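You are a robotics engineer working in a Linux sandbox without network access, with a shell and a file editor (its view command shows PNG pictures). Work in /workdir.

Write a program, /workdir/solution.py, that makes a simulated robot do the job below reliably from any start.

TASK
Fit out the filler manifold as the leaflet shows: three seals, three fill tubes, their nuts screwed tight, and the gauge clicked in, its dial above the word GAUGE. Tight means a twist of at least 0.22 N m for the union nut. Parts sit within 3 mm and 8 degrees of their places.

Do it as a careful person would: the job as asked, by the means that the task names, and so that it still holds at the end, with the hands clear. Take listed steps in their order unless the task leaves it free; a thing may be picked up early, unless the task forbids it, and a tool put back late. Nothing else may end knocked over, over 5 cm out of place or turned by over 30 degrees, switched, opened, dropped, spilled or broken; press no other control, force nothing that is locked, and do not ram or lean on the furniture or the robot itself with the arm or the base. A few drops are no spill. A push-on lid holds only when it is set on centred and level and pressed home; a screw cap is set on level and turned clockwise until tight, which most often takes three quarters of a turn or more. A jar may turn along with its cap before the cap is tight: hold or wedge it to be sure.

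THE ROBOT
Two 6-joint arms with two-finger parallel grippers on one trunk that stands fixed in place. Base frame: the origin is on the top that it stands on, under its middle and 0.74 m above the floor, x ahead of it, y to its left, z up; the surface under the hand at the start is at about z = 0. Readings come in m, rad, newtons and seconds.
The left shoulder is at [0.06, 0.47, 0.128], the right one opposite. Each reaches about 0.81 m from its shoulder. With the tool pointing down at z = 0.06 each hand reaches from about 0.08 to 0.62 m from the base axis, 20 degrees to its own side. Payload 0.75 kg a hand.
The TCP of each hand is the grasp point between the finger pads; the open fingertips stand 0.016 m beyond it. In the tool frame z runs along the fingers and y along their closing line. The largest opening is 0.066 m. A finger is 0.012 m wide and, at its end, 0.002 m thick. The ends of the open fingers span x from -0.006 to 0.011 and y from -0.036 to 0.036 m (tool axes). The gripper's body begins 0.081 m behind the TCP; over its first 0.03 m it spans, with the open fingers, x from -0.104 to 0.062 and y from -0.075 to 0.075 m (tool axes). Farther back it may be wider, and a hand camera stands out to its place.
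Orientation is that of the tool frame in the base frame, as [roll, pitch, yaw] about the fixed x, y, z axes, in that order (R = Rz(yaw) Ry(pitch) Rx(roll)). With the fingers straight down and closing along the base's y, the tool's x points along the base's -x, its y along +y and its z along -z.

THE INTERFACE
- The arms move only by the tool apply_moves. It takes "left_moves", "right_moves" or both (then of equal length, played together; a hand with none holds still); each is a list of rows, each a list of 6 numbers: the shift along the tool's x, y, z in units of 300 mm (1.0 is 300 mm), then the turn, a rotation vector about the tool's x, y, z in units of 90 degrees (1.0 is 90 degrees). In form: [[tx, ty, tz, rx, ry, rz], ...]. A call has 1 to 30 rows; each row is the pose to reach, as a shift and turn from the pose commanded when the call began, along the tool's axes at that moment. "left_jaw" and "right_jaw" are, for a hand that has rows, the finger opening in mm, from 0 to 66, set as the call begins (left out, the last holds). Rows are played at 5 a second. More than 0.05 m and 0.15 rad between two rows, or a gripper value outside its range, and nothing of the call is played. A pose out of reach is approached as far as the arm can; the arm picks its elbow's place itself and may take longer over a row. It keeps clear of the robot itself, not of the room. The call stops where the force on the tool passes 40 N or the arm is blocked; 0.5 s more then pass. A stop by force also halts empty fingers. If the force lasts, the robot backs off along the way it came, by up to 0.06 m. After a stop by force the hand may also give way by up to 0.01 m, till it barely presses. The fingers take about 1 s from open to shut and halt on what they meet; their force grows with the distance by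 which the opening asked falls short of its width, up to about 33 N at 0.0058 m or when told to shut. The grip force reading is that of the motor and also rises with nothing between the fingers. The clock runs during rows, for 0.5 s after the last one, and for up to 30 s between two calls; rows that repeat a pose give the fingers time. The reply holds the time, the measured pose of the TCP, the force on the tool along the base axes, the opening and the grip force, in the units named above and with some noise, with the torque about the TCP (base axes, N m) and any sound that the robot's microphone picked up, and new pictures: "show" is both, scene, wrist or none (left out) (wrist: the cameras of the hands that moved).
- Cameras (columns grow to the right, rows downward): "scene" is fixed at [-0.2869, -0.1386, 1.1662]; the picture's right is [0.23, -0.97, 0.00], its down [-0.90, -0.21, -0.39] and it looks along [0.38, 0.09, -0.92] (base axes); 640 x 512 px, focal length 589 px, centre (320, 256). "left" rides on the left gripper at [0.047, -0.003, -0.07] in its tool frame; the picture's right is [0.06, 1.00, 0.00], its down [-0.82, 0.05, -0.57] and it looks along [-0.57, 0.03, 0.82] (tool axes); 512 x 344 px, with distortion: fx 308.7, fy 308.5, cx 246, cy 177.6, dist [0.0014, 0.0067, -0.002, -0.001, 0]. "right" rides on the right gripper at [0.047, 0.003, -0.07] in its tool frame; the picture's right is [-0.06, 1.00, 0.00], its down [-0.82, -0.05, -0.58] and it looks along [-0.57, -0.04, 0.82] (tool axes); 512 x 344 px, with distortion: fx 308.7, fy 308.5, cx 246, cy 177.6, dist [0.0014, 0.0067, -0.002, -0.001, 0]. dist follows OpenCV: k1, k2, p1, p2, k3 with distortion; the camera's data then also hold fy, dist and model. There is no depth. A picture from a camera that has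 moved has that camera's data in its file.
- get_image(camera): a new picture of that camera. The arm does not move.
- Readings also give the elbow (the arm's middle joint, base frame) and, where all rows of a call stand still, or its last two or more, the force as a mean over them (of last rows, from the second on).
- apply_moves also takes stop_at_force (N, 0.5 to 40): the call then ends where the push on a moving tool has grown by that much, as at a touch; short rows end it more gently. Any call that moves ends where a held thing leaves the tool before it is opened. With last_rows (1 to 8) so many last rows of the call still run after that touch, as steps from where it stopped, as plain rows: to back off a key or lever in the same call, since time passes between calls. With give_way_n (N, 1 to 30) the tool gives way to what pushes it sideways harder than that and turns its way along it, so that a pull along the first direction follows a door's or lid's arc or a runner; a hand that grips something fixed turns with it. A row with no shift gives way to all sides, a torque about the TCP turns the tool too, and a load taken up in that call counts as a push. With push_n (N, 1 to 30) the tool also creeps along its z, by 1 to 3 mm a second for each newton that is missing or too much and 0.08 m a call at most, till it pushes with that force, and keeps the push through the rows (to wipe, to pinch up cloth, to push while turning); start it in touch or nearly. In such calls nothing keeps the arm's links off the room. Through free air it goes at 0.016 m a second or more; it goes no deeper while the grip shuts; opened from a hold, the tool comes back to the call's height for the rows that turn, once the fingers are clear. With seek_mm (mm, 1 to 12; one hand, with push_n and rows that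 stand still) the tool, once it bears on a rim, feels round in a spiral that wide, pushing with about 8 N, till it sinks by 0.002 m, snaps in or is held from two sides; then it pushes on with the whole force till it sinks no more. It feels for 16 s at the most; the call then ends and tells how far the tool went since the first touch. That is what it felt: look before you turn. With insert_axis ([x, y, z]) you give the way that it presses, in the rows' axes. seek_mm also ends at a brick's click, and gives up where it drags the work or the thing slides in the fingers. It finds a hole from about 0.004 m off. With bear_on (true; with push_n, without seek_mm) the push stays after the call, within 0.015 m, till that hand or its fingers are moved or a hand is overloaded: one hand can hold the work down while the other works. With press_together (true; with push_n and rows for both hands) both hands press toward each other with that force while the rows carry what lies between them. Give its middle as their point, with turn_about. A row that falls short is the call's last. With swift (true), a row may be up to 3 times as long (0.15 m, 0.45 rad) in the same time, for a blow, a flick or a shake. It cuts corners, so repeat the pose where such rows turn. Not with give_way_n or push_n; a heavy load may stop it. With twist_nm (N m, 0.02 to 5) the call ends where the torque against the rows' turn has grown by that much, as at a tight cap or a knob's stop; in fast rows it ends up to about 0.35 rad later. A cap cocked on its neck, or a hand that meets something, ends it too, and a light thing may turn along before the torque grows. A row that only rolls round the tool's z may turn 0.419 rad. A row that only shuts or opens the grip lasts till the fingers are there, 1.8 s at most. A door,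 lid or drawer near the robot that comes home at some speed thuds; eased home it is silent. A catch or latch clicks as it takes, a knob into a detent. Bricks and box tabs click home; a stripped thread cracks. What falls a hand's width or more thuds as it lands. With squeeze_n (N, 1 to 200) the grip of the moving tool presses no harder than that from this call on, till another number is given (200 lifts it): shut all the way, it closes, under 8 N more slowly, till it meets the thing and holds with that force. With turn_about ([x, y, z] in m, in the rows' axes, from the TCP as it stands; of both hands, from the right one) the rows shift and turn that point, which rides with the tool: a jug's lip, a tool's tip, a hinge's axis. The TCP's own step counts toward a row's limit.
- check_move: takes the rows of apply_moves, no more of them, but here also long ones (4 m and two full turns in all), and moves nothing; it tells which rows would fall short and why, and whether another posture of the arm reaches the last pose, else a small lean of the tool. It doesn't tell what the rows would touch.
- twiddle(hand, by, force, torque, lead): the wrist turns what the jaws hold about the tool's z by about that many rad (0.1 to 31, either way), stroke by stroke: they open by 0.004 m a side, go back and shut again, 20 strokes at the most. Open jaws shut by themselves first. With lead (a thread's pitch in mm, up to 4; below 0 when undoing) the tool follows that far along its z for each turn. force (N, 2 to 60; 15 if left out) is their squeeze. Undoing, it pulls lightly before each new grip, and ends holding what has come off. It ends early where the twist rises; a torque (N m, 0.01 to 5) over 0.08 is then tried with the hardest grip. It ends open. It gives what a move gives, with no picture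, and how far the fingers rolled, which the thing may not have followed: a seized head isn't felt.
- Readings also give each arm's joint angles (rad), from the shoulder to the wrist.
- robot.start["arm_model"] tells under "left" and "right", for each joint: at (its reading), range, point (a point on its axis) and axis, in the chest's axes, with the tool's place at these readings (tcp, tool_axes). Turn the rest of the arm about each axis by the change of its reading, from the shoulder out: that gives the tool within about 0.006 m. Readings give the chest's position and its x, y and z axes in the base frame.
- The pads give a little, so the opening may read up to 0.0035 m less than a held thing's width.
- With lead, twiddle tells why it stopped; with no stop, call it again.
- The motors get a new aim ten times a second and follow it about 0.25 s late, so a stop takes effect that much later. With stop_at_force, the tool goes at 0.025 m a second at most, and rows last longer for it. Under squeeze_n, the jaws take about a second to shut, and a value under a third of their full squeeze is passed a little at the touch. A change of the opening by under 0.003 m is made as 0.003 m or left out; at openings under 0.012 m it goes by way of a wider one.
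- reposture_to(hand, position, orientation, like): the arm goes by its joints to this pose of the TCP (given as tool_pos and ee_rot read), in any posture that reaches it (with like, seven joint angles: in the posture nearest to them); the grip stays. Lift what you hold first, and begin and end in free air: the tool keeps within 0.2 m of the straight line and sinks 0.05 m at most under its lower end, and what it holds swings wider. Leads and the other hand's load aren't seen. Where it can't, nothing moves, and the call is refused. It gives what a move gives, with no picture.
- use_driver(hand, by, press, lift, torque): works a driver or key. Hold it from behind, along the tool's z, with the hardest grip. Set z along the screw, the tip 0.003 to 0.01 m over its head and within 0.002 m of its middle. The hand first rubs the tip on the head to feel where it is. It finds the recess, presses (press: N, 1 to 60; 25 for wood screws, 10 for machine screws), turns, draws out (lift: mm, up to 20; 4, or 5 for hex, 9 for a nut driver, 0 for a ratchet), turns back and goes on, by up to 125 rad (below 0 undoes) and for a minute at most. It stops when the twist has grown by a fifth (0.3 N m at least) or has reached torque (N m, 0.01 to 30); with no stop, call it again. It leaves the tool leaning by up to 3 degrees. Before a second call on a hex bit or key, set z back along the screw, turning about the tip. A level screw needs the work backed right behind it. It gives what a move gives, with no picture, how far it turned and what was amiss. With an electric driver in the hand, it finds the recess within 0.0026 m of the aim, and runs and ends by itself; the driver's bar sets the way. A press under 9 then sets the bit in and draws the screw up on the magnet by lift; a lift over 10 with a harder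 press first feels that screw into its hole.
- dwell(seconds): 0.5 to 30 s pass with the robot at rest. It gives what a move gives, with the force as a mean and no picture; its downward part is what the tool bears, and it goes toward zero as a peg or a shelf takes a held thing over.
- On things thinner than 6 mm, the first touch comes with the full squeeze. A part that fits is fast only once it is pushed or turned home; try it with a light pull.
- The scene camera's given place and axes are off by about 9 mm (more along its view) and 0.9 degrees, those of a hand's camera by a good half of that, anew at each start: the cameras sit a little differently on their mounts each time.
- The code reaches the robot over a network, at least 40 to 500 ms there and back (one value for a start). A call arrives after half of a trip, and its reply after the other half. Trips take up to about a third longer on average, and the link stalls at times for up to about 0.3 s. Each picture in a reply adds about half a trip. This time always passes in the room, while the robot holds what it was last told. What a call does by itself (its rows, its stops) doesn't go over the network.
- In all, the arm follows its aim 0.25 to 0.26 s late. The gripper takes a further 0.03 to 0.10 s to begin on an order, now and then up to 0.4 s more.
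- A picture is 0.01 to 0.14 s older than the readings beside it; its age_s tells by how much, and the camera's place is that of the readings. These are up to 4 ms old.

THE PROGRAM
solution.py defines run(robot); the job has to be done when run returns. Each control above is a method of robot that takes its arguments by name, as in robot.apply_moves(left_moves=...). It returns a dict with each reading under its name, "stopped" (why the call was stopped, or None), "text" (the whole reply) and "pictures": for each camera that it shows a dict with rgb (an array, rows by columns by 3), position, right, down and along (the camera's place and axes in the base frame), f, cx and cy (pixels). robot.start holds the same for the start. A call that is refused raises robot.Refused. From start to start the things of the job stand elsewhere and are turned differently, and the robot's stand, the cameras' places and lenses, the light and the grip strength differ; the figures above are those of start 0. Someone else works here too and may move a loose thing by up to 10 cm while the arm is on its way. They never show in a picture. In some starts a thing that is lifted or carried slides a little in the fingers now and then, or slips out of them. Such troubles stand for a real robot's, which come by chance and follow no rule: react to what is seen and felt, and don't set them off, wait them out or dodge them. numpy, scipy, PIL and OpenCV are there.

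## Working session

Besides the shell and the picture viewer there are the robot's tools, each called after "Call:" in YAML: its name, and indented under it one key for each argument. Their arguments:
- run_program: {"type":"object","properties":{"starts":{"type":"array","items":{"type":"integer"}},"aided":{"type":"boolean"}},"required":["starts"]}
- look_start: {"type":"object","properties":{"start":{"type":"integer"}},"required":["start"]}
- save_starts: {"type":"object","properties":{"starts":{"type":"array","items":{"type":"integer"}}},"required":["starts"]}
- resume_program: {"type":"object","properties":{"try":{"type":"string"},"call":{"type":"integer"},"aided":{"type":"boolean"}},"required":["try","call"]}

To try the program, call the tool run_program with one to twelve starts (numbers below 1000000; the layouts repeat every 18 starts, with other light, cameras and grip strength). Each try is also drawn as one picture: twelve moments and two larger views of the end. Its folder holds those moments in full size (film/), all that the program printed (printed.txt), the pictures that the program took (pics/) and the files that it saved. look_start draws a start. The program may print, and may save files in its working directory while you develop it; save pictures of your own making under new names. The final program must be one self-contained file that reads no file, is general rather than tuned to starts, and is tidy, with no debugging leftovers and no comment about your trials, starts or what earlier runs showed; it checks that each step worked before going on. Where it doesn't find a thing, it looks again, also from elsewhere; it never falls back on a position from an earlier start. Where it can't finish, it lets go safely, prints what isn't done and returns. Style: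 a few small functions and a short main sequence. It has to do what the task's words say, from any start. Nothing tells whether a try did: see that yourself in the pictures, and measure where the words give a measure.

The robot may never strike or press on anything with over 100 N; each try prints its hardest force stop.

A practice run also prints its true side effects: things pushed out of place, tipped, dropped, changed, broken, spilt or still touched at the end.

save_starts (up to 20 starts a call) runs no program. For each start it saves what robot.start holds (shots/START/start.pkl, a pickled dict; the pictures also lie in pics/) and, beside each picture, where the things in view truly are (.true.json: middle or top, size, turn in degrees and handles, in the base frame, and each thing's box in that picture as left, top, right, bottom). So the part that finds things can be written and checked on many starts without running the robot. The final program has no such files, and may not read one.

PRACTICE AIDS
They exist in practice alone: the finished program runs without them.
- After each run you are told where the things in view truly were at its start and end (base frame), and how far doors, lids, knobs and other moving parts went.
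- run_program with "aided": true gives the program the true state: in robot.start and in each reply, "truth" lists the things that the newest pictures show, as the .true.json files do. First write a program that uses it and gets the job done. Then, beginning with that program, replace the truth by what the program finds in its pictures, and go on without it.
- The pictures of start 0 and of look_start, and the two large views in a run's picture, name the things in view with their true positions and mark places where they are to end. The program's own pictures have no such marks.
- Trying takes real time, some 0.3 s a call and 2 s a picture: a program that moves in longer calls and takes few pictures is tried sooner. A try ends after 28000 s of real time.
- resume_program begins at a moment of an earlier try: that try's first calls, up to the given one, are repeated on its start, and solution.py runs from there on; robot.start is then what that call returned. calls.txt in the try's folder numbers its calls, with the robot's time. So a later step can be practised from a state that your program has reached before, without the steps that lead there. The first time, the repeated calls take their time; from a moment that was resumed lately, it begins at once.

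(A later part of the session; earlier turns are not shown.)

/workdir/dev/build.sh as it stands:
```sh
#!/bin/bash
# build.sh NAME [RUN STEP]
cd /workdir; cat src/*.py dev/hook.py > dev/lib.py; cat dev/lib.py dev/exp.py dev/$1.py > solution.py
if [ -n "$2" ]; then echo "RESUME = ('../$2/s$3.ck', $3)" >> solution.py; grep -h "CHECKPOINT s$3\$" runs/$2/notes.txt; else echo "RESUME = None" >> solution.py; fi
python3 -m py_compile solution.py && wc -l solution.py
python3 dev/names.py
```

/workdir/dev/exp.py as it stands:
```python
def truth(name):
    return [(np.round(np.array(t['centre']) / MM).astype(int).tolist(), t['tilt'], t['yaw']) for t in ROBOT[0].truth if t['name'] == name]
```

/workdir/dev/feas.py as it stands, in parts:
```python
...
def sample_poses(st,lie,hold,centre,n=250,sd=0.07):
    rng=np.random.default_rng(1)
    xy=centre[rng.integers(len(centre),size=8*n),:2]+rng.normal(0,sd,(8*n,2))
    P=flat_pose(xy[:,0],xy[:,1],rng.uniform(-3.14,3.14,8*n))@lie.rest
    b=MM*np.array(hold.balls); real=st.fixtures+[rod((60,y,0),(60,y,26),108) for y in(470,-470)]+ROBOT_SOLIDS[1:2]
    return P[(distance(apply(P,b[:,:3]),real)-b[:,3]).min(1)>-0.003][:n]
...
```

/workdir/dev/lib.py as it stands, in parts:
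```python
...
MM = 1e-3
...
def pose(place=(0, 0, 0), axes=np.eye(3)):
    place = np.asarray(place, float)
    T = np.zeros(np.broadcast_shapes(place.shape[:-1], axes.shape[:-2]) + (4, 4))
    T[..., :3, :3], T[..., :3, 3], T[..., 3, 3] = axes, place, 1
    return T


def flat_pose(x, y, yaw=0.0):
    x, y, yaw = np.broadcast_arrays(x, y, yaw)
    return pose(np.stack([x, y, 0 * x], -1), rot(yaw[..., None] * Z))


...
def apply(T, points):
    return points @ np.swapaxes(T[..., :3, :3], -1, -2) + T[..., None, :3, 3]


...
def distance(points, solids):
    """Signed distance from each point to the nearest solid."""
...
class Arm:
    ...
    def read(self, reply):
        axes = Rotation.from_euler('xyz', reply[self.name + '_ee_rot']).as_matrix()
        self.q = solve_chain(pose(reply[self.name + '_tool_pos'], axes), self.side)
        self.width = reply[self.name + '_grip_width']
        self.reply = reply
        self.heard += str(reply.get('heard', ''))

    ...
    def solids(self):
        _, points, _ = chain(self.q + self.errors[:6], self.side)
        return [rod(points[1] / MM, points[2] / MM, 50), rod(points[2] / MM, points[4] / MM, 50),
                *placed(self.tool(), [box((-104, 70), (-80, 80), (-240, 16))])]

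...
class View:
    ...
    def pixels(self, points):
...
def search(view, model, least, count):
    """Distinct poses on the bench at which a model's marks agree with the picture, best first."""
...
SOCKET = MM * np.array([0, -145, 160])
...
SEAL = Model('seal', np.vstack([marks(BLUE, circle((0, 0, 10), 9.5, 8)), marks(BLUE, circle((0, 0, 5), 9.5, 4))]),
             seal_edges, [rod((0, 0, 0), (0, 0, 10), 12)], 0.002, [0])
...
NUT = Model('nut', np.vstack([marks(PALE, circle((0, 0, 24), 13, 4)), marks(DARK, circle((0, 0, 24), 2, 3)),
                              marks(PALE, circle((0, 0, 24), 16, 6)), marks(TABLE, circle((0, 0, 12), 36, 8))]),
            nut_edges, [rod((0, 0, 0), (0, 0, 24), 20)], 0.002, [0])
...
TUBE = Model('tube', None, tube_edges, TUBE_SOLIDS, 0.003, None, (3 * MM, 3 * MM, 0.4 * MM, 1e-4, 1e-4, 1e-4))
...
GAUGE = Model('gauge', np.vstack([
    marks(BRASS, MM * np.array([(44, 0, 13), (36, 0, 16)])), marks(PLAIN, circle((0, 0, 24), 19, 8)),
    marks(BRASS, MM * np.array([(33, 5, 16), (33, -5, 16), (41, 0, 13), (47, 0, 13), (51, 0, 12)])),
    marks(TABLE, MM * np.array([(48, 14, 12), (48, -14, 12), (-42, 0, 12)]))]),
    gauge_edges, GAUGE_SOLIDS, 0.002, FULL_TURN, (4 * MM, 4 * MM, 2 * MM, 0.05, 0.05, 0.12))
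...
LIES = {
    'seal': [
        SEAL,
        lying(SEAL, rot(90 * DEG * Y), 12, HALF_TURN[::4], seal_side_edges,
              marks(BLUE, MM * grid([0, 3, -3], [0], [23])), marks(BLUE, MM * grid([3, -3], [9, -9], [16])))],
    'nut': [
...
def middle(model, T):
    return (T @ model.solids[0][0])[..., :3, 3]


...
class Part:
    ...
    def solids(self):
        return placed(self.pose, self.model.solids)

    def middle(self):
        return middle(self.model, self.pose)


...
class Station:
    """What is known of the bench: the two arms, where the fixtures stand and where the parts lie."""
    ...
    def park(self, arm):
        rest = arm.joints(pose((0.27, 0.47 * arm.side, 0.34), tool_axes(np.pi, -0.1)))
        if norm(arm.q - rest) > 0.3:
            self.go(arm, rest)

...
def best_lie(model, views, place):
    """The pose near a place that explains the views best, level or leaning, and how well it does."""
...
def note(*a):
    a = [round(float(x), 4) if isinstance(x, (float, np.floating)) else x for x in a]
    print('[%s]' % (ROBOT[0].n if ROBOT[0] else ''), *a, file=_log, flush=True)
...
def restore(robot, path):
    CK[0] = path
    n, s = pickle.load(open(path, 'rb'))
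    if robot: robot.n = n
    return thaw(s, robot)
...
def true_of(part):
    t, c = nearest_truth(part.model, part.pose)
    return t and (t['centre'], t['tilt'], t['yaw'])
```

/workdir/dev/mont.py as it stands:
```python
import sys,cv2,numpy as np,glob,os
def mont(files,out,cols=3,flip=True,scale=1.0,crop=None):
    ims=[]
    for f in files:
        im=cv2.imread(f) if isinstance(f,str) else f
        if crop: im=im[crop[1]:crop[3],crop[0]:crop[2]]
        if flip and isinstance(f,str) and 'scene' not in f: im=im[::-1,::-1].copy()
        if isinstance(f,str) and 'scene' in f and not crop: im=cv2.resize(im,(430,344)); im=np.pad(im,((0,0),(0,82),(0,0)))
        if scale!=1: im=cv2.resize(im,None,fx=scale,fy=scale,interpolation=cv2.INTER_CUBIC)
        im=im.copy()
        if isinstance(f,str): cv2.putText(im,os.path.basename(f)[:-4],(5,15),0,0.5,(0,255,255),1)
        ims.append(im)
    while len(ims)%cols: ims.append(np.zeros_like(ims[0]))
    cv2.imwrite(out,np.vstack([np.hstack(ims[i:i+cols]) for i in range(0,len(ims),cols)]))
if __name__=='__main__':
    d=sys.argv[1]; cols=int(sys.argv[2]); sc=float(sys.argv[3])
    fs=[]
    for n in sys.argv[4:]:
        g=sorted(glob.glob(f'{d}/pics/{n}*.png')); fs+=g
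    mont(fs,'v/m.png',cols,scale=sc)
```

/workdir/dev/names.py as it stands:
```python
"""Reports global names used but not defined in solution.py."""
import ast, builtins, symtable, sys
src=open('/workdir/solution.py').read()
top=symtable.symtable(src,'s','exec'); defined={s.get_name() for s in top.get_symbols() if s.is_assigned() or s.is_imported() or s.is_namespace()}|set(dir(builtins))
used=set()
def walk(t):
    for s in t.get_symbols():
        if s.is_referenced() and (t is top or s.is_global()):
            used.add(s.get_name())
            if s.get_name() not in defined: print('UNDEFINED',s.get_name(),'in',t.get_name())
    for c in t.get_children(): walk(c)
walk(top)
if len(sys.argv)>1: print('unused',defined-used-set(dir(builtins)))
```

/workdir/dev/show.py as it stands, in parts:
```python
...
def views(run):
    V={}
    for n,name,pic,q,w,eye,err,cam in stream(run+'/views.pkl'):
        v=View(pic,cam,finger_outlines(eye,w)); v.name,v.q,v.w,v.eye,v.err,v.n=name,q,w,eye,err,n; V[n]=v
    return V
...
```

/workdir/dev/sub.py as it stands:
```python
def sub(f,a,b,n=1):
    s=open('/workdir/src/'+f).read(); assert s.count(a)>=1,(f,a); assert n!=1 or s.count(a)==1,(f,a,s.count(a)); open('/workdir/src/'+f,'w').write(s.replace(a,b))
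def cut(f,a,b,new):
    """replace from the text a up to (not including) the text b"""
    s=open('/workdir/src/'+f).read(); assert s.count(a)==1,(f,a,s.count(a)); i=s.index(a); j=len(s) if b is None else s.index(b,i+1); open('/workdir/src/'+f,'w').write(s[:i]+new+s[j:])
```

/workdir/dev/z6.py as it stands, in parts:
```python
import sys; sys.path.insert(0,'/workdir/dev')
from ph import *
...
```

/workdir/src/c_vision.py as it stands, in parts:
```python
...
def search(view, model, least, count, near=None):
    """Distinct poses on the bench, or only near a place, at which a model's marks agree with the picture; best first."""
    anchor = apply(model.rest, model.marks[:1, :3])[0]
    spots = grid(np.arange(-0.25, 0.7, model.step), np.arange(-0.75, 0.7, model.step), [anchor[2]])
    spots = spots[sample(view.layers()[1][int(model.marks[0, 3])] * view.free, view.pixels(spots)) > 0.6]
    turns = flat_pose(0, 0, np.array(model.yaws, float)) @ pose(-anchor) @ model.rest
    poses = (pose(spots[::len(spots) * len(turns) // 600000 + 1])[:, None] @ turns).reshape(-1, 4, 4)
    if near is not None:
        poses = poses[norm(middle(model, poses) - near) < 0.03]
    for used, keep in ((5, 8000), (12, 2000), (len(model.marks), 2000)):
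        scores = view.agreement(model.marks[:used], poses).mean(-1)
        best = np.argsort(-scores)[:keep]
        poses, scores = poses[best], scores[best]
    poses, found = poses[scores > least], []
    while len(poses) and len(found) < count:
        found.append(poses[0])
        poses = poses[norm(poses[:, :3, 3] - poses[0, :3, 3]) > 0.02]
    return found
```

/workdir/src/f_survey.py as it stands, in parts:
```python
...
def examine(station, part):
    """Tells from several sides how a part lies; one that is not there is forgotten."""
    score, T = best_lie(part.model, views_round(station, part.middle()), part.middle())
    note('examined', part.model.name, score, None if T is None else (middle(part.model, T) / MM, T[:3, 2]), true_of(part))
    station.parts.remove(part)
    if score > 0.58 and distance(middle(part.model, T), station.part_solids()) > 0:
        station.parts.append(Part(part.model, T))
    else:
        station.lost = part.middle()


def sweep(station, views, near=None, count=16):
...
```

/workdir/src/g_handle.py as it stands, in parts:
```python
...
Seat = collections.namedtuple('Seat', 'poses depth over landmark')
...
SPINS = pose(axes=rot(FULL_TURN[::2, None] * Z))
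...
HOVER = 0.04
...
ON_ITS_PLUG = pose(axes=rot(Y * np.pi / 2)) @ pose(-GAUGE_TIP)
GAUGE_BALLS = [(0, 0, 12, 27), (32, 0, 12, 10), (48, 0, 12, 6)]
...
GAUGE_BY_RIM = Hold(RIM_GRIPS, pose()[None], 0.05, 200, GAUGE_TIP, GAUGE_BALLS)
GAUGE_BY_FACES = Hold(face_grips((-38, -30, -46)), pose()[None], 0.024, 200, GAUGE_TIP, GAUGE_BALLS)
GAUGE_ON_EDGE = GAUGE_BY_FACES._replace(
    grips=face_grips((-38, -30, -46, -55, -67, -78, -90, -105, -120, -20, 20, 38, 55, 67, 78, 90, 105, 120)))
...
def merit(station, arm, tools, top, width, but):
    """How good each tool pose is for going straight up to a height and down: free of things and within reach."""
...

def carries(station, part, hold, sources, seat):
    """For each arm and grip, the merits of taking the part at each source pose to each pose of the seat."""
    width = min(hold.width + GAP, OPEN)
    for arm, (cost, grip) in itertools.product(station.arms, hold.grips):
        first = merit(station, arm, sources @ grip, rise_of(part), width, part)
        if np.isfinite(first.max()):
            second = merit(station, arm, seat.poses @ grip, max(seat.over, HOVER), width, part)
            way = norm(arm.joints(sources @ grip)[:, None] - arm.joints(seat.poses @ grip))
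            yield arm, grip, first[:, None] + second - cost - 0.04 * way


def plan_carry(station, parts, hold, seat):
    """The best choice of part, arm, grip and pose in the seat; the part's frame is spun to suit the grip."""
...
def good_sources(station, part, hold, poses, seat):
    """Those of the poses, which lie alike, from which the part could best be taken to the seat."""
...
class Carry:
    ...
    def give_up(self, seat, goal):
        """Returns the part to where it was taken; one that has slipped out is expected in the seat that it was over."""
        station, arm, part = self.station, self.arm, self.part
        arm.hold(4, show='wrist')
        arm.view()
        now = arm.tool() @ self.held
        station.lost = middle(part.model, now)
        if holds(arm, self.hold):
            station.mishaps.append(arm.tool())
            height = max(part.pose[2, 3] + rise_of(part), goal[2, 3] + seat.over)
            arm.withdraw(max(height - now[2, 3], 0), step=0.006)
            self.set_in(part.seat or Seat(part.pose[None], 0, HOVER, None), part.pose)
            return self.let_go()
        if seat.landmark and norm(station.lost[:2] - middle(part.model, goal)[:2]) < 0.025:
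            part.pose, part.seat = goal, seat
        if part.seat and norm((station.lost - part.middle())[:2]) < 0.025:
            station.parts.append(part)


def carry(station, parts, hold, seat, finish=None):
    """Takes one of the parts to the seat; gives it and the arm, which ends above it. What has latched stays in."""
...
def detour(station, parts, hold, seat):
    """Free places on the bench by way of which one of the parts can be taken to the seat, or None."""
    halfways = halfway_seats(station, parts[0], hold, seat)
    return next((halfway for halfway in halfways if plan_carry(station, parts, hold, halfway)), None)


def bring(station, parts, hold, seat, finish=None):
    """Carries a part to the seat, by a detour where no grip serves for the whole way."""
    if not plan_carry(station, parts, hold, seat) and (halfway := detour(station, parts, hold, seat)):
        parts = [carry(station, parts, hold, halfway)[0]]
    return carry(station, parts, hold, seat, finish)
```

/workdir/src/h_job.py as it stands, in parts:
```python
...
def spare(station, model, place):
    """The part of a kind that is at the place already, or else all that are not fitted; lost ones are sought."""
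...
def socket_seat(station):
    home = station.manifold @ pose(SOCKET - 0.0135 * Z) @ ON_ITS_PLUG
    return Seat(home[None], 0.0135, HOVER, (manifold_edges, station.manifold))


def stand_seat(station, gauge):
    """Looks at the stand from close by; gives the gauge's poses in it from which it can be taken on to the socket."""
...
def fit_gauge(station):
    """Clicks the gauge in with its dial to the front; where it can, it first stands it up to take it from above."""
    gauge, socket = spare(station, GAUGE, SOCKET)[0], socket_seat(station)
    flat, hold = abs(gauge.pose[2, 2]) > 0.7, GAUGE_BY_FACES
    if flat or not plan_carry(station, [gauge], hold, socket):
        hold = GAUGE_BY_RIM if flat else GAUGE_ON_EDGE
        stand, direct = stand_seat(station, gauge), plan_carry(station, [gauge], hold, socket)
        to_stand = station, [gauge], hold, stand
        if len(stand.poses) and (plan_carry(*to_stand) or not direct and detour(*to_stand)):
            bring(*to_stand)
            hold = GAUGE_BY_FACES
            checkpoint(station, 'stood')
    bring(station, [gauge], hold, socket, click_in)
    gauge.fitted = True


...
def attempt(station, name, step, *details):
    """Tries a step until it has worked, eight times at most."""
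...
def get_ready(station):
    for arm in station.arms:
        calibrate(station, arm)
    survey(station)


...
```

```bash
cd /workdir; cat > /tmp/e.py <<'EOF'
import sys; sys.path.insert(0,'/workdir/dev')
from sub import *
sub('c_vision.py','''    """Distinct poses on the bench, or only near a place, at which a model's marks agree with the picture; best first."""''','''    """Distinct poses on the bench, or near a place, at which a model's marks agree with the picture; best first."""''')
sub('f_survey.py','''    else:
        station.lost = part.middle()
''','''    elif station.lost is None:
        station.lost = part.middle()
''')
EOF
python3 /tmp/e.py; cat src/*.py dev/hook.py > dev/lib.py; cat dev/show.py | head -40; grep -n "examined" runs/049_start172/notes.txt | head; ls dev
```

```text
import sys; sys.path.insert(0,'dev')
from lib import *
from mont import mont
def overlay(view, sets, scale=1, text='', crop=None):
    im=cv2.resize(view.picture['rgb'][:,:,::-1],None,fx=scale,fy=scale,interpolation=cv2.INTER_CUBIC)
    for P,col in sets:
        for u in (view.pixels(P) if P.shape[-1]==3 else P):
            if np.all(np.abs(u)<3000): cv2.circle(im,tuple(np.round(((u+.5)*scale-.5)*16).astype(int)),14,col,-1,cv2.LINE_AA,4)
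    if crop is not None:
        c,h=crop; u=np.int32(view.pixels(np.array(c))*scale); h=int(h*scale); im=np.pad(im,((h,h),(h,h),(0,0))); u=np.clip(u,0,np.array(im.shape[1::-1])-2*h); im=im[u[1]:u[1]+2*h,u[0]:u[0]+2*h]
    im=im[::-1,::-1].copy(); cv2.putText(im,str(text),(5,15),0,0.5,(0,255,255),1); return im
def stream(f):
    out=[]
    with open(f,'rb') as h:
        while True:
            try: out.append(pickle.load(h))
            except EOFError: return out
def views(run):
    V={}
    for n,name,pic,q,w,eye,err,cam in stream(run+'/views.pkl'):
        v=View(pic,cam,finger_outlines(eye,w)); v.name,v.q,v.w,v.eye,v.err,v.n=name,q,w,eye,err,n; V[n]=v
    return V
R_,G_,B_,Y_=(0,0,255),(0,255,0),(255,100,0),(0,255,255)
125:[106] examined gauge 0.7504 (array([ 74.947, -79.959,  25.06 ]), array([ 0.998, -0.035,  0.05 ])) ([0.075, -0.068, 0.019], 67, -86.0)
181:[150] examined gauge 0.836 (array([ 172.326, -323.364,   25.672]), array([0.537, 0.842, 0.047])) ([0.16, -0.317, 0.019], 67, -27.0)
208:[159] examined gauge 0.8392 (array([ 172.335, -323.687,   25.794]), array([0.538, 0.842, 0.045])) ([0.16, -0.317, 0.019], 67, -27.0)
244:[202] examined gauge 0.4133 (array([ 113.813, -227.952,   13.362]), array([ 0.005, -0.007,  1.   ])) ([0.125, -0.242, 0.019], 67, 108.0)
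339:[360] examined gauge 0.4321 (array([ 133.698, -224.163,    9.295]), array([ 0.004, -0.021,  1.   ])) ([0.125, -0.242, 0.019], 67, 108.0)
345:[366] examined gauge 0.4431 (array([ 133.723, -224.153,    9.47 ]), array([ 0.003, -0.017,  1.   ])) ([0.125, -0.242, 0.019], 67, 108.0)
363:[371] examined gauge 0.887 (array([ 123.709, -228.051,   25.2  ]), array([-0.977, -0.207,  0.044])) ([0.125, -0.242, 0.019], 67, 108.0)
419:[419] examined gauge 0.8157 (array([  75.396, -123.588,   25.322]), array([-0.969, -0.242,  0.048])) ([0.078, -0.138, 0.019], 67, 109.0)
V.pkl
V2.pkl
a1.py
a2.py
a3.py
a4.py
a5.py
a6.py
a7.py
a8.py
a9.py
b1.py
b2.py
b3.py
b4.py
b5.py
b6.py
b7.py
b8.py
b9.py
base.py
build.sh
c1.py
c2.py
c3.py
data.py
e1.py
e2.py
e3.py
e4.py
ed2.py
edge.py
err.py
err2.py
exp.py
feas.py
final.sh
final_042.py
final_048.py
fing.py
fing2.py
fr.py
full.py
g1.py
g2.py
g3.py
g4.py
g5.py
g6.py
hook.py
kin.py
letgo.py
lib.py
man.py
man2.py
mont.py
n.sh
names.py
ov.py
p1.py
p2.py
p3.py
p4.py
p5.py
p6.py
p7.py
p8.py
p9.py
ph.py
plot.py
recal.py
seal.py
show.py
src_before_wrap
stiff.py
sub.py
sv.py
t1.py
t10.py
t11.py
t12.py
t13.py
t14.py
t15.py
t2.py
t3.py
t4.py
t5.py
t6.py
t7.py
t8.py
t9.py
toss.py
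tr.sh
tri.py
u1.py
u2.py
u3.py
u4.py
u5.py
vis.py
world.py
wrap.py
x1.py
x2.py
x3.py
x4.py
x5.py
x6.py
x7.py
x8.py
y1.py
y10.py
y2.py
y3.py
y4.py
y5.py
y6.py
y7.py
y8.py
y9.py
z1.py
z2.py
z3.py
z4.py
z5.py
z6.py
z7.py
```

```bash
cd /workdir; cat > dev/ed3.py <<'EOF'
import sys,re,glob,time; sys.path.insert(0,'dev')
from show import *
import lib; lib.note=lambda *a:None
for run in sys.argv[1:]:
    try: V=views(run)
    except Exception as e: print(run,'no views'); continue
    for line in open(run+'/notes.txt'):
        m=re.match(r'\[(\d+)\] examined (\w+) ([\d.]+) (.*)',line)
        if not m: continue
        n=int(m[1]); model={'gauge':GAUGE,'nut':NUT,'seal':SEAL,'tube':TUBE}[m[2]]
        t=re.findall(r'\(\[([-\d.]+), ([-\d.]+), ([-\d.]+)\]',m[4]); f=re.findall(r'array\(\[\s*([-\d.]+),\s*([-\d.]+),\s*([-\d.]+)\s*\]',m[4])
        if not f: continue
        place=np.array(f[0],float)*MM
        ns=[k for k in V if k<=n][-3:]
        t0=time.time(); s,T=best_lie(model,[V[k] for k in ns],place)
        print(run[5:],n,m[2],'old',m[3][:4],'new',round(s,2),None if T is None else ((middle(model,T)/MM).round(),T[:3,2].round(1)),t[-1:] ,round(time.time()-t0,1))
EOF
python3 dev/ed3.py runs/049_start172 2>&1 | tail -12
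```

```text
049_start172 106 gauge old 0.75 new 0.75 (array([ 75., -80.,  25.]), array([ 1., -0.,  0.])) [('0.075', '-0.068', '0.019')] 4.5
049_start172 150 gauge old 0.83 new 0.83 (array([ 172., -323.,   26.]), array([0.5, 0.8, 0. ])) [('0.16', '-0.317', '0.019')] 4.4
049_start172 159 gauge old 0.83 new 0.83 (array([ 172., -324.,   26.]), array([0.5, 0.8, 0.1])) [('0.16', '-0.317', '0.019')] 4.4
049_start172 202 gauge old 0.41 new 0.82 (array([ 124., -228.,   26.]), array([-1. , -0.2,  0. ])) [('0.125', '-0.242', '0.019')] 4.3
049_start172 360 gauge old 0.43 new 0.87 (array([ 124., -228.,   25.]), array([-1. , -0.2,  0. ])) [('0.125', '-0.242', '0.019')] 4.4
049_start172 366 gauge old 0.44 new 0.88 (array([ 124., -228.,   25.]), array([-1. , -0.2,  0. ])) [('0.125', '-0.242', '0.019')] 4.6
049_start172 371 gauge old 0.88 new 0.88 (array([ 124., -228.,   25.]), array([-1. , -0.2,  0. ])) [('0.125', '-0.242', '0.019')] 4.4
049_start172 419 gauge old 0.81 new 0.82 (array([  75., -124.,   25.]), array([-1. , -0.2,  0. ])) [('0.078', '-0.138', '0.019')] 4.5
```

```bash
cd /workdir; R=$(grep -l "examined" runs/04[0-9]_*/notes.txt runs/03[5-9]_*/notes.txt 2>/dev/null | xargs -n1 dirname | grep -v 049_start172); echo $R | wc -w; timeout 550 python3 dev/ed3.py $R 2>&1 | awk '{ if ($5+0>0 && ($7-$5>0.06 || $5-$7>0.06)) print; else n++ } END {print n, "alike"}' | cut -c1-170
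```

```text
32
040_start114 114 seal old 0.93 new 0 None [('0.214', '0.192', '0.005')] 0.1
041_start125 569 gauge old 0.84 new 0 None [('0.321', '-0.228', '0.012')] 0.2
049_start162 209 gauge old 0.77 new 0 None [('0.308', '-0.257', '0.019')] 0.2
049_start171 67 gauge old 0.81 new 0 None [('-0.124', '-0.131', '0.012')] 0.2
035_start54 259 nut old 0.86 new 0.18 (array([-16.,  19.,  23.]), array([-0.1,  0.5, -0.9])) [('0.061', '0.15', '0.012')] 0.4
035_start55 201 gauge old 0.77 new 0 None [('0.349', '-0.165', '0.012')] 0.3
035_start63 228 seal old 0.99 new 0 None [('-0.067', '0.169', '0.012')] 0.1
035_start63 244 seal old 0.99 new 0 None [('-0.067', '0.169', '0.012')] 0.1
035_start63 589 nut old 0.75 new 0 None [('0.179', '-0.23', '0.02')] 0.2
038_start92 399 seal old 0.97 new 0 None [('0.37', '0.148', '0.005')] 0.1
038_start96 232 seal old 0.95 new 0 None [('0.092', '-0.042', '0.005')] 0.1
81 alike
```

```bash
cd /workdir; cat > dev/feas2.py <<'EOF'
import sys,time; sys.path.insert(0,'dev')
from feas import *
for run in sys.argv[1:]:
    st=restore(None,f'runs/{run}/s13.ck'); g=[p for p in st.parts if p.model is GAUGE][0]
    c=np.array([st.stand[:3,3],apply(st.manifold,SOCKET[None])[0]]); socket=socket_seat(st)
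    poses = st.stand @ pose(16.5 * MM * Z) @ SPINS @ ON_ITS_PLUG
    for k,lie in enumerate(LIES['gauge']):
        P=sample_poses(st,lie,GAUGE_BY_RIM,c,5); out=[]
        for T in P:
            g.pose,g.seat=T,None; hold=GAUGE_BY_RIM if k<2 else GAUGE_ON_EDGE; t0=time.process_time()
            stand=Seat(good_sources(st,g,GAUGE_BY_FACES,poses,socket),0.015,HOVER,None)
            a=st,[g],hold,stand; b=st,[g],hold,socket
            r='stand' if len(stand.poses) and plan_carry(*a) else 'direct' if plan_carry(*b) else 'det-stand' if len(stand.poses) and detour(*a) else 'det-direct' if detour(*b) else 'NONE'
            out.append(f'{r} {time.process_time()-t0:.0f}')
        print(run,k,len(stand.poses),out,flush=True)
EOF
timeout 560 python3 dev/feas2.py 040_start117
```

```text
040_start117 0 2 ['direct 1', 'direct 1', 'det-direct 2', 'direct 1', 'direct 1']
040_start117 1 2 ['direct 1', 'direct 1', 'det-direct 3', 'direct 1', 'direct 1']
040_start117 2 2 ['direct 0', 'det-direct 1', 'det-direct 1', 'direct 0', 'det-direct 1']
040_start117 3 2 ['stand 0', 'stand 0', 'det-stand 1', 'stand 0', 'stand 0']
```

```bash
cd /workdir; grep -h "^\[114\] examined" runs/040_start114/notes.txt; grep -h "^\[569\] examined" runs/041_start125/notes.txt;  grep -h "^\[209\] examined" runs/049_start162/notes.txt; grep -h "^\[67\] examined" runs/049_start171/notes.txt; grep -h "^\[259\] examined" runs/035_start54/notes.txt; grep -h "^\[232\] examined" runs/038_start96/notes.txt
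```

```text
[114] examined seal 0.9327 (array([215.032, 190.36 ,   4.992]), array([-0.001,  0.004,  1.   ])) ([0.214, 0.192, 0.005], 0, 32.0)
[569] examined gauge 0.8413 (array([ 333.972, -235.04 ,   13.087]), array([0.003, 0.004, 1.   ])) ([0.321, -0.228, 0.012], 90, 57.0)
[209] examined gauge 0.773 (array([ 326.91 , -246.361,   26.355]), array([ 0.714, -0.699,  0.038])) ([0.308, -0.257, 0.019], 67, -141.0)
[67] examined gauge 0.8171 (array([-109.12 , -134.289,   12.909]), array([-0.001,  0.012,  1.   ])) ([-0.124, -0.131, 0.012], 90, 72.0)
[259] examined nut 0.8608 (array([ 67.358, 148.56 ,  11.794]), array([ 0.007, -0.001, -1.   ])) ([0.061, 0.15, 0.012], 180, -27.0)
[232] examined seal 0.9589 (array([ 94.326, -44.31 ,   5.227]), array([-0.005, -0.005,  1.   ])) ([0.092, -0.042, 0.005], 0, 135.0)
```

```bash
cd /workdir; cat > /tmp/t.py <<'EOF'
import sys,re,glob,time; sys.path.insert(0,'dev')
from show import *
import lib; lib.note=lambda *a:None
for run,n,model,p in (('runs/049_start162',209,GAUGE,[326.9,-246.4,26]),('runs/040_start114',114,SEAL,[215,190.4,5]),('runs/038_start96',232,SEAL,[94.3,-44.3,5])):
    V=views(run); ns=[k for k in V if k<=n][-3:]; print(run,ns,max(V),[V[k].pixels(np.array(p)*MM).round() for k in ns])
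    print([len(search(V[k],LIES[model.name][0],0.5,2,np.array(p)*MM)) for k in ns])
EOF
python3 /tmp/t.py; grep -n "views.pkl" -B6 -A3 dev/hook.py | head -40; grep -n "^\[20[0-9]\]" runs/049_start162/notes.txt | cut -c1-150 | head -30
```

```text
runs/049_start162 [206, 208, 209] 330 [array([227., 129.]), array([226., 136.]), array([224., 133.])]
[0, 2, 2]
runs/040_start114 [111, 113, 114] 147 [array([256., 112.]), array([257., 113.]), array([256., 112.])]
[1, 1, 1]
runs/038_start96 [227, 229, 232] 690 [array([242., 115.]), array([245., 115.]), array([243., 116.])]
[1, 1, 1]
20-            return r
21-        return call
22-VIEWS = []
23-_view = Arm.view
24-def _logged_view(self):
25-    v = _view(self)
26:    with open('views.pkl', 'ab') as f: pickle.dump((ROBOT[0].n, self.name, v.picture, self.q, self.width, self.eye, self.errors, v.camera), f)
27-    return v
28-Arm.view = _logged_view
29-def freeze(x):
220:[200] settle 1 [-0.046 -0.026  0.052]
221:[209]   lie [0. 0. 1.] 0.01 [0.06 0.27 0.08] 0.612 [ 337.669 -250.675   13.08 ] [-0.008  0.     1.   ]
222:[209]   lie [0. 0. 1.] 0.2 [0.18 0.35 0.18] 0.677 [ 333.666 -251.235   22.695] [-0.206 -0.244  0.948]
223:[209]   lie [0. 0. 1.] 0.01 [0.13 0.21 0.41] 0.6132 [ 319.542 -240.586   11.149] [-0.007 -0.002  1.   ]
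224:[209]   lie [0. 0. 1.] 0.2 [0.1  0.23 0.38] 0.6182 [ 319.465 -239.816    9.715] [ 0.09  -0.013  0.996]
225:[209]   lie [0. 0. 1.] 0.01 [0.07 0.18 0.14] 0.287 [ 344.991 -245.995   11.889] [ 0.007 -0.001  1.   ]
226:[209]   lie [0. 0. 1.] 0.2 [0.12 0.15 0.12] 0.2446 [ 346.363 -246.286   10.464] [ 0.202 -0.053  0.978]
227:[209]   lie [ 0.  0. -1.] 0.01 [0.09 0.13 0.25] 0.386 [ 314.046 -236.973   11.469] [-0.002  0.007 -1.   ]
228:[209]   lie [ 0.  0. -1.] 0.2 [0.06 0.08 0.21] 0.3891 [ 307.972 -232.921    9.623] [ 0.232 -0.245 -0.941]
229:[209]   lie [ 0.  0. -1.] 0.01 [0.07 0.19 0.13] 0.3302 [ 321.91  -238.875   12.796] [ 0.004  0.001 -1.   ]
230:[209]   lie [ 0.  0. -1.] 0.2 [0.07 0.25 0.21] 0.4092 [ 323.531 -239.527   20.065] [ 0.048  0.229 -0.972]
231:[209]   lie [ 0.  0. -1.] 0.01 [0.05 0.07 0.17] 0.2102 [ 314.962 -236.834   13.396] [-0.    -0.003 -1.   ]
232:[209]   lie [ 0.  0. -1.] 0.2 [0.06 0.08 0.15] 0.225 [ 315.962 -236.938   14.405] [ 0.043 -0.091 -0.995]
233:[209]   lie [-0.4  0.9  0. ] 0.01 [0.27 0.45 0.32] 0.8044 [ 329.902 -248.775   27.628] [-0.667  0.745  0.011]
234:[209]   lie [-0.4  0.9  0. ] 0.2 [0.19 0.6  0.33] 0.8243 [ 327.786 -247.592   25.937] [-0.728  0.675  0.118]
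235:[209]   lie [-0.4  0.9  0. ] 0.01 [0.27 0.46 0.32] 0.8041 [ 329.876 -248.717   27.611] [-0.667  0.745  0.013]
236:[209]   lie [-0.4  0.9  0. ] 0.2 [0.27 0.46 0.35] 0.8168 [ 329.922 -248.641   27.676] [-0.67   0.742  0.019]
237:[209]   lie [-0.4  0.9  0. ] 0.01 [0.54 0.68 0.45] 0.5778 [ 326.748 -246.208   26.224] [ 0.709 -0.705  0.029]
238:[209]   lie [-0.4  0.9  0. ] 0.2 [0.52 0.65 0.46] 0.5778 [ 326.896 -246.312   26.29 ] [ 0.71  -0.703  0.04 ]
239:[209]   lie [-0.4 -0.9  0. ] 0.01 [0.8  0.76 0.72] 0.8173 [ 326.91  -246.361   26.355] [ 0.714 -0.699  0.038]
240:[209]   lie [-0.4 -0.9  0. ] 0.2 [0.78 0.75 0.68] 0.8124 [ 327.005 -246.385   26.364] [ 0.712 -0.701  0.045]
241:[209]   lie [-0.4 -0.9  0. ] 0.01 [0.8  0.76 0.7 ] 0.8173 [ 326.904 -246.363   26.355] [ 0.714 -0.699  0.038]
242:[209]   lie [-0.4 -0.9  0. ] 0.2 [0.78 0.75 0.68] 0.813 [ 327.003 -246.383   26.359] [ 0.712 -0.701  0.045]
243:[209]   lie [-0.4 -0.9  0. ] 0.01 [0.31 0.47 0.21] 0.5597 [ 330.66  -249.317   27.52 ] [-0.712  0.702 -0.022]
244:[209]   lie [-0.4 -0.9  0. ] 0.2 [0.32 0.49 0.21] 0.5524 [ 330.711 -249.433   27.914] [-0.714  0.699 -0.027]
245:[209] examined gauge 0.773 (array([ 326.91 , -246.361,   26.355]), array([ 0.714, -0.699,  0.038])) ([0.308, -0.257, 0.019], 67, -141.0)
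```

```bash
cd /workdir; cat > dev/edge2.py <<'EOF'
@harness
def run(robot):
    station = Station(robot); get_ready(station)
    rng = np.random.default_rng(int(abs(station.manifold[0, 3]) * 1e7) % 1000)
    def lay(station):
        g = spare(station, GAUGE, SOCKET)[0]
        if not g.seat:
            st = stand_seat(station, g)
            st = st._replace(poses=station.stand @ pose(16.5 * MM * Z) @ SPINS @ ON_ITS_PLUG) if not plan_carry(station, [g], GAUGE_BY_RIM, st) else st
            bring(station, [g], GAUGE_BY_RIM, st)
        g = spare(station, GAUGE, SOCKET)[0]
        P = station.manifold @ flat_pose(*rng.uniform([-0.16, -0.42, -np.pi], [0.18, -0.05, np.pi], (400, 3)).T) @ LIES['gauge'][2 + rng.integers(2)].rest
        b = MM * np.array(GAUGE_BALLS); P = P[(distance(apply(P, b[:, :3]), station.solids(station.left, g, False)[1:]) - b[:, 3]).min(1) > 0.015]
        old = np.max([merit(station, a, P @ grip, HOVER, 0.04, g) for a in station.arms for _, grip in GAUGE_BY_FACES.grips], 0)
        P = P[np.isinf(old)]
        for _ in range(60):
            seat = Seat(P[rng.integers(len(P), size=2)], 0, HOVER, None)
            if plan_carry(station, [g], GAUGE_ON_EDGE, seat): break
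        carry(station, [g], GAUGE_ON_EDGE, seat); g.doubtful = True
    a = attempt(station, 'lay', lay)
    note('=====', true_of([p for p in station.parts if p.model is GAUGE][0])); n = robot.n
    print(a, attempt(station, 'up', fit_gauge), robot.n - n, attempt(station, 'check', check_gauge))
    for arm in station.arms: station.park(arm)
EOF
dev/build.sh edge2
```

```text
2021 solution.py
```

Call:
run_program:
  starts: [171,153,172,164,160,166]
  aided: true

```text
start 171: the program ran to its end; ended at 662 s after 204 calls; force stops 0; side effects: none; picture: runs/050_start171/film.png
truly, at the start (base frame, m): tube seal middle [0.156, 0.101, 0.005], turned -96.0 degrees; fill tube middle [-0.015, 0.31, 0.089], turned -90.0 degrees; tube seal middle [0.174, 0.224, 0.005], turned -129.0 degrees; fill tube middle [0.05, 0.31, 0.089], turned -90.0 degrees; tube seal middle [0.165, 0.039, 0.005], turned -141.0 degrees; fill tube middle [0.115, 0.31, 0.089], turned -90.0 degrees; union nut middle [0.175, -0.091, 0.012], turned 123.0 degrees; union nut middle [0.123, -0.239, 0.012], turned -104.0 degrees; pressure gauge middle [-0.124, -0.131, 0.012], turned 72.0 degrees; leaflet middle [0.346, -0.319, 0.133], turned -87.0 degrees
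truly, at the end (base frame, m): tube seal middle [0.156, 0.101, 0.005], turned -96.0 degrees; fill tube middle [-0.015, 0.31, 0.089], turned -90.0 degrees; tube seal middle [0.174, 0.224, 0.005], turned -129.0 degrees; fill tube middle [0.05, 0.31, 0.089], turned -90.0 degrees; tube seal middle [0.165, 0.039, 0.005], turned -141.0 degrees; fill tube middle [0.115, 0.31, 0.089], turned -90.0 degrees; union nut middle [0.175, -0.091, 0.012], turned 123.0 degrees; union nut middle [0.123, -0.239, 0.012], turned -104.0 degrees; pressure gauge middle [0.12, -0.34, 0.056], turned -39.0 degrees; leaflet middle [0.346, -0.319, 0.133], turned -87.0 degrees
Gave up on lay: no arm can carry the gauge.
Gave up on up: no arm can carry the gauge.
Gave up on check: the gauge is not seen in its place.
False False 24 False

start 153: the program ran to its end; ended at 604 s after 193 calls; force stops 0; side effects: none; picture: runs/050_start153/film.png
truly, at the start (base frame, m): tube seal middle [0.156, 0.101, 0.005], turned -96.0 degrees; fill tube middle [-0.015, 0.31, 0.089], turned -90.0 degrees; tube seal middle [0.174, 0.224, 0.005], turned -129.0 degrees; fill tube middle [0.05, 0.31, 0.089], turned -90.0 degrees; tube seal middle [0.165, 0.039, 0.005], turned -141.0 degrees; fill tube middle [0.115, 0.31, 0.089], turned -90.0 degrees; union nut middle [0.027, -0.25, 0.012], turned 36.0 degrees; union nut middle [0.175, -0.092, 0.012], turned 123.0 degrees; union nut middle [0.123, -0.239, 0.012], turned -104.0 degrees; pressure gauge middle [-0.124, -0.131, 0.012], turned 72.0 degrees; leaflet middle [0.346, -0.319, 0.133], turned -87.0 degrees
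truly, at the end (base frame, m): tube seal middle [0.156, 0.101, 0.005], turned -96.0 degrees; fill tube middle [-0.015, 0.31, 0.089], turned -90.0 degrees; tube seal middle [0.174, 0.224, 0.005], turned -129.0 degrees; fill tube middle [0.05, 0.31, 0.089], turned -90.0 degrees; tube seal middle [0.165, 0.039, 0.005], turned -141.0 degrees; fill tube middle [0.115, 0.31, 0.089], turned -90.0 degrees; union nut middle [0.027, -0.25, 0.012], turned 36.0 degrees; union nut middle [0.175, -0.092, 0.012], turned 123.0 degrees; union nut middle [0.123, -0.239, 0.012], turned -104.0 degrees; pressure gauge middle [0.121, -0.34, 0.056], turned -20.0 degrees; leaflet middle [0.346, -0.319, 0.133], turned -87.0 degrees
Gave up on lay: no arm can carry the gauge.
Gave up on up: no arm can carry the gauge.
Gave up on check: the gauge is not seen in its place.
False False 25 False

start 172: the program ran to its end; ended at 359 s after 144 calls; force stops 0; side effects: none; picture: runs/050_start172/film.png
truly, at the start (base frame, m): tube seal middle [0.362, -0.129, 0.005], turned 23.0 degrees; fill tube middle [0.135, 0.26, 0.089], turned -90.0 degrees; tube seal middle [0.167, -0.254, 0.005], turned -2.0 degrees; fill tube middle [0.2, 0.26, 0.089], turned -90.0 degrees; tube seal middle [0.351, -0.075, 0.005], turned 74.0 degrees; fill tube middle [0.265, 0.26, 0.089], turned -90.0 degrees; union nut middle [0.311, 0.095, 0.012], turned -83.0 degrees; union nut middle [0.257, -0.291, 0.012], turned -41.0 degrees; union nut middle [0.044, -0.238, 0.012], turned 175.0 degrees; pressure gauge middle [0.352, -0.243, 0.012], turned -58.0 degrees; leaflet middle [0.51, -0.39, 0.133], turned -92.0 degrees
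truly, at the end (base frame, m): tube seal middle [0.362, -0.129, 0.005], turned 23.0 degrees; fill tube middle [0.135, 0.26, 0.089], turned -90.0 degrees; tube seal middle [0.167, -0.254, 0.005], turned -2.0 degrees; fill tube middle [0.2, 0.26, 0.089], turned -90.0 degrees; tube seal middle [0.351, -0.075, 0.005], turned 74.0 degrees; fill tube middle [0.265, 0.26, 0.089], turned -90.0 degrees; union nut middle [0.311, 0.095, 0.012], turned -83.0 degrees; union nut middle [0.257, -0.291, 0.012], turned -41.0 degrees; union nut middle [0.044, -0.238, 0.012], turned 175.0 degrees; pressure gauge middle [0.21, -0.155, 0.186], turned -90.0 degrees; leaflet middle [0.51, -0.39, 0.133], turned -92.0 degrees
True True 54 True

start 164: the program ran to its end; ended at 649 s after 216 calls; force stops 0; side effects: none; picture: runs/050_start164/film.png
truly, at the start (base frame, m): tube seal middle [0.081, 0.121, 0.005], turned -116.0 degrees; fill tube middle [0.135, 0.26, 0.089], turned -90.0 degrees; tube seal middle [0.38, 0.16, 0.005], turned -41.0 degrees; fill tube middle [0.2, 0.26, 0.089], turned -90.0 degrees; tube seal middle [0.012, 0.136, 0.005], turned -128.0 degrees; fill tube middle [0.265, 0.26, 0.089], turned -90.0 degrees; union nut middle [0.336, -0.156, 0.012], turned 70.0 degrees; union nut middle [0.36, 0.032, 0.012], turned -130.0 degrees; union nut middle [-0.001, -0.309, 0.012], turned -171.0 degrees; pressure gauge middle [0.111, -0.147, 0.012], turned -55.0 degrees; leaflet middle [0.489, -0.378, 0.133], turned -87.0 degrees
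truly, at the end (base frame, m): tube seal middle [0.081, 0.121, 0.005], turned -116.0 degrees; fill tube middle [0.135, 0.26, 0.089], turned -90.0 degrees; tube seal middle [0.38, 0.16, 0.005], turned -41.0 degrees; fill tube middle [0.2, 0.26, 0.089], turned -90.0 degrees; tube seal middle [0.012, 0.136, 0.005], turned -128.0 degrees; fill tube middle [0.265, 0.26, 0.089], turned -90.0 degrees; union nut middle [0.336, -0.156, 0.012], turned 70.0 degrees; union nut middle [0.36, 0.032, 0.012], turned -130.0 degrees; union nut middle [-0.001, -0.309, 0.012], turned -171.0 degrees; pressure gauge middle [0.21, -0.155, 0.186], turned -90.0 degrees; leaflet middle [0.489, -0.378, 0.133], turned -87.0 degrees
True True 114 True

start 160: the program ran to its end; ended at 388 s after 149 calls; force stops 0; side effects: none; picture: runs/050_start160/film.png
truly, at the start (base frame, m): tube seal middle [0.404, 0.215, 0.005], turned -71.0 degrees; fill tube middle [0.135, 0.31, 0.089], turned -90.0 degrees; tube seal middle [0.117, 0.185, 0.005], turned 85.0 degrees; fill tube middle [0.2, 0.31, 0.089], turned -90.0 degrees; tube seal middle [0.325, 0.079, 0.005], turned -1.0 degrees; fill tube middle [0.265, 0.31, 0.089], turned -90.0 degrees; union nut middle [0.094, 0.028, 0.012], turned 108.0 degrees; union nut middle [0.365, -0.083, 0.012], turned 41.0 degrees; union nut middle [0.242, -0.219, 0.012], turned 38.0 degrees; pressure gauge middle [0.348, -0.217, 0.012], turned 8.0 degrees; leaflet middle [0.511, -0.357, 0.133], turned -90.0 degrees
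truly, at the end (base frame, m): tube seal middle [0.404, 0.215, 0.005], turned -71.0 degrees; fill tube middle [0.135, 0.31, 0.089], turned -90.0 degrees; tube seal middle [0.117, 0.185, 0.005], turned 85.0 degrees; fill tube middle [0.2, 0.31, 0.089], turned -90.0 degrees; tube seal middle [0.325, 0.079, 0.005], turned -1.0 degrees; fill tube middle [0.265, 0.31, 0.089], turned -90.0 degrees; union nut middle [0.094, 0.028, 0.012], turned 108.0 degrees; union nut middle [0.365, -0.083, 0.012], turned 41.0 degrees; union nut middle [0.242, -0.219, 0.012], turned 38.0 degrees; pressure gauge middle [0.21, -0.105, 0.186], turned -90.0 degrees; leaflet middle [0.511, -0.357, 0.133], turned -90.0 degrees
True True 59 True

start 166: the program ran to its end; ended at 405 s after 157 calls; force stops 0; side effects: none; picture: runs/050_start166/film.png
truly, at the start (base frame, m): tube seal middle [0.363, 0.122, 0.005], turned -86.0 degrees; fill tube middle [0.135, 0.26, 0.089], turned -90.0 degrees; tube seal middle [0.361, 0.19, 0.005], turned -110.0 degrees; fill tube middle [0.2, 0.26, 0.089], turned -90.0 degrees; tube seal middle [0.275, 0.05, 0.005], turned 114.0 degrees; fill tube middle [0.265, 0.26, 0.089], turned -90.0 degrees; union nut middle [0.146, -0.319, 0.012], turned 142.0 degrees; union nut middle [0.111, -0.085, 0.012], turned 65.0 degrees; union nut middle [0.334, -0.109, 0.012], turned -98.0 degrees; pressure gauge middle [0.049, -0.264, 0.012], turned 169.0 degrees; leaflet middle [0.48, -0.407, 0.133], turned -92.0 degrees
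truly, at the end (base frame, m): tube seal middle [0.363, 0.122, 0.005], turned -86.0 degrees; fill tube middle [0.135, 0.26, 0.089], turned -90.0 degrees; tube seal middle [0.361, 0.19, 0.005], turned -110.0 degrees; fill tube middle [0.2, 0.26, 0.089], turned -90.0 degrees; tube seal middle [0.275, 0.05, 0.005], turned 114.0 degrees; fill tube middle [0.265, 0.26, 0.089], turned -90.0 degrees; union nut middle [0.146, -0.319, 0.012], turned 142.0 degrees; union nut middle [0.111, -0.085, 0.012], turned 65.0 degrees; union nut middle [0.334, -0.109, 0.012], turned -98.0 degrees; pressure gauge middle [0.21, -0.155, 0.186], turned -90.0 degrees; leaflet middle [0.48, -0.407, 0.133], turned -92.0 degrees
True True 57 True
```

```bash
cd /workdir; cat > /tmp/e.py <<'EOF'
import sys; sys.path.insert(0,'/workdir/dev')
from sub import *
cut('h_job.py','    gauge, socket = spare(station, GAUGE, SOCKET)[0], socket_seat(station)','        stand, direct =','''    gauge, socket, hold = spare(station, GAUGE, SOCKET)[0], socket_seat(station), GAUGE_BY_FACES
    if not plan_carry(station, [gauge], hold, socket):
        hold = GAUGE_ON_EDGE if plan_carry(station, [gauge], GAUGE_ON_EDGE, gauge.place()) else GAUGE_BY_RIM
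''')
sub('g_handle.py','part.seat or Seat(part.pose[None], 0, HOVER, None), part.pose)','part.seat or place_of(part), part.pose)')
sub('h_job.py','gauge.place()','place_of(gauge)')
sub('g_handle.py','''def carries(station''','''def place_of(part):
    return Seat(part.pose[None], 0, HOVER, None)


def carries(station''')
EOF
python3 /tmp/e.py; grep -n "def fit_gauge" -A16 src/h_job.py; python3 - <<'EOF'
s=open('/workdir/dev/edge2.py').read().replace("a = attempt(station, 'lay', lay)","""try: lay(station); a = True
    except Trouble: a = False""")
open('/workdir/dev/edge2.py','w').write(s)
EOF
dev/build.sh edge2
```

```text
166:def fit_gauge(station):
167-    """Clicks the gauge in with its dial to the front; where it can, it first stands it up to take it from above."""
168-    gauge, socket, hold = spare(station, GAUGE, SOCKET)[0], socket_seat(station), GAUGE_BY_FACES
169-    if not plan_carry(station, [gauge], hold, socket):
170-        hold = GAUGE_ON_EDGE if plan_carry(station, [gauge], GAUGE_ON_EDGE, place_of(gauge)) else GAUGE_BY_RIM
171-        stand, direct = stand_seat(station, gauge), plan_carry(station, [gauge], hold, socket)
172-        to_stand = station, [gauge], hold, stand
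173-        if len(stand.poses) and (plan_carry(*to_stand) or not direct and detour(*to_stand)):
174-            bring(*to_stand)
175-            hold = GAUGE_BY_FACES
176-            checkpoint(station, 'stood')
177-    bring(station, [gauge], hold, socket, click_in)
178-    gauge.fitted = True
179-
180-
181-def check_gauge(station):
182-    goal = socket_seat(station).poses[0]
2025 solution.py
```

Call:
run_program:
  starts: [171,163]
  aided: true

```text
start 171: the program ran to its end; ended at 257 s after 70 calls; force stops 0; side effects: none; picture: runs/051_start171/film.png
truly, at the start (base frame, m): tube seal middle [0.156, 0.101, 0.005], turned -96.0 degrees; fill tube middle [-0.015, 0.31, 0.089], turned -90.0 degrees; tube seal middle [0.174, 0.224, 0.005], turned -129.0 degrees; fill tube middle [0.05, 0.31, 0.089], turned -90.0 degrees; tube seal middle [0.165, 0.039, 0.005], turned -141.0 degrees; fill tube middle [0.115, 0.31, 0.089], turned -90.0 degrees; union nut middle [0.175, -0.091, 0.012], turned 123.0 degrees; union nut middle [0.123, -0.239, 0.012], turned -104.0 degrees; pressure gauge middle [-0.124, -0.131, 0.012], turned 72.0 degrees; leaflet middle [0.346, -0.319, 0.133], turned -87.0 degrees
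truly, at the end (base frame, m): tube seal middle [0.156, 0.101, 0.005], turned -96.0 degrees; fill tube middle [-0.015, 0.31, 0.089], turned -90.0 degrees; tube seal middle [0.174, 0.224, 0.005], turned -129.0 degrees; fill tube middle [0.05, 0.31, 0.089], turned -90.0 degrees; tube seal middle [0.165, 0.039, 0.005], turned -141.0 degrees; fill tube middle [0.115, 0.31, 0.089], turned -90.0 degrees; union nut middle [0.175, -0.091, 0.012], turned 123.0 degrees; union nut middle [0.123, -0.239, 0.012], turned -104.0 degrees; pressure gauge middle [-0.124, -0.131, 0.012], turned 72.0 degrees
on.parts if p.model is GAUGE][0])); n = robot.n
                          ~~~~~~~~~~~~~~~~~~~~~~~~~~~~~~~~~~~~~~~~~~~~~~^^^
IndexError: list index out of range

start 163: the program ran to its end; ended at 351 s after 120 calls; force stops 0; side effects: none; picture: runs/051_start163/film.png
truly, at the start (base frame, m): tube seal middle [0.011, 0.093, 0.005], turned -125.0 degrees; fill tube middle [0.135, 0.26, 0.089], turned -90.0 degrees; tube seal middle [0.059, 0.063, 0.005], turned 86.0 degrees; fill tube middle [0.2, 0.26, 0.089], turned -90.0 degrees; tube seal middle [0.296, 0.189, 0.005], turned -47.0 degrees; fill tube middle [0.265, 0.26, 0.089], turned -90.0 degrees; union nut middle [0.246, -0.269, 0.012], turned -145.0 degrees; union nut middle [0.139, -0.018, 0.012], turned -118.0 degrees; union nut middle [0.037, -0.169, 0.012], turned 139.0 degrees; pressure gauge middle [0.323, -0.131, 0.012], turned -63.0 degrees; leaflet middle [0.514, -0.374, 0.133], turned -89.0 degrees
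truly, at the end (base frame, m): tube seal middle [0.011, 0.093, 0.005], turned -125.0 degrees; fill tube middle [0.135, 0.26, 0.089], turned -90.0 degrees; tube seal middle [0.059, 0.063, 0.005], turned 86.0 degrees; fill tube middle [0.2, 0.26, 0.089], turned -90.0 degrees; tube seal middle [0.296, 0.189, 0.005], turned -47.0 degrees; fill tube middle [0.265, 0.26, 0.089], turned -90.0 degrees; union nut middle [0.246, -0.269, 0.012], turned -145.0 degrees; union nut middle [0.139, -0.018, 0.012], turned -118.0 degrees; union nut middle [0.037, -0.169, 0.012], turned 139.0 degrees; pressure gauge middle [0.21, -0.155, 0.186], turned -90.0 degrees; leaflet middle [0.514, -0.374, 0.133], turned -89.0 degrees
False True 29 True
```

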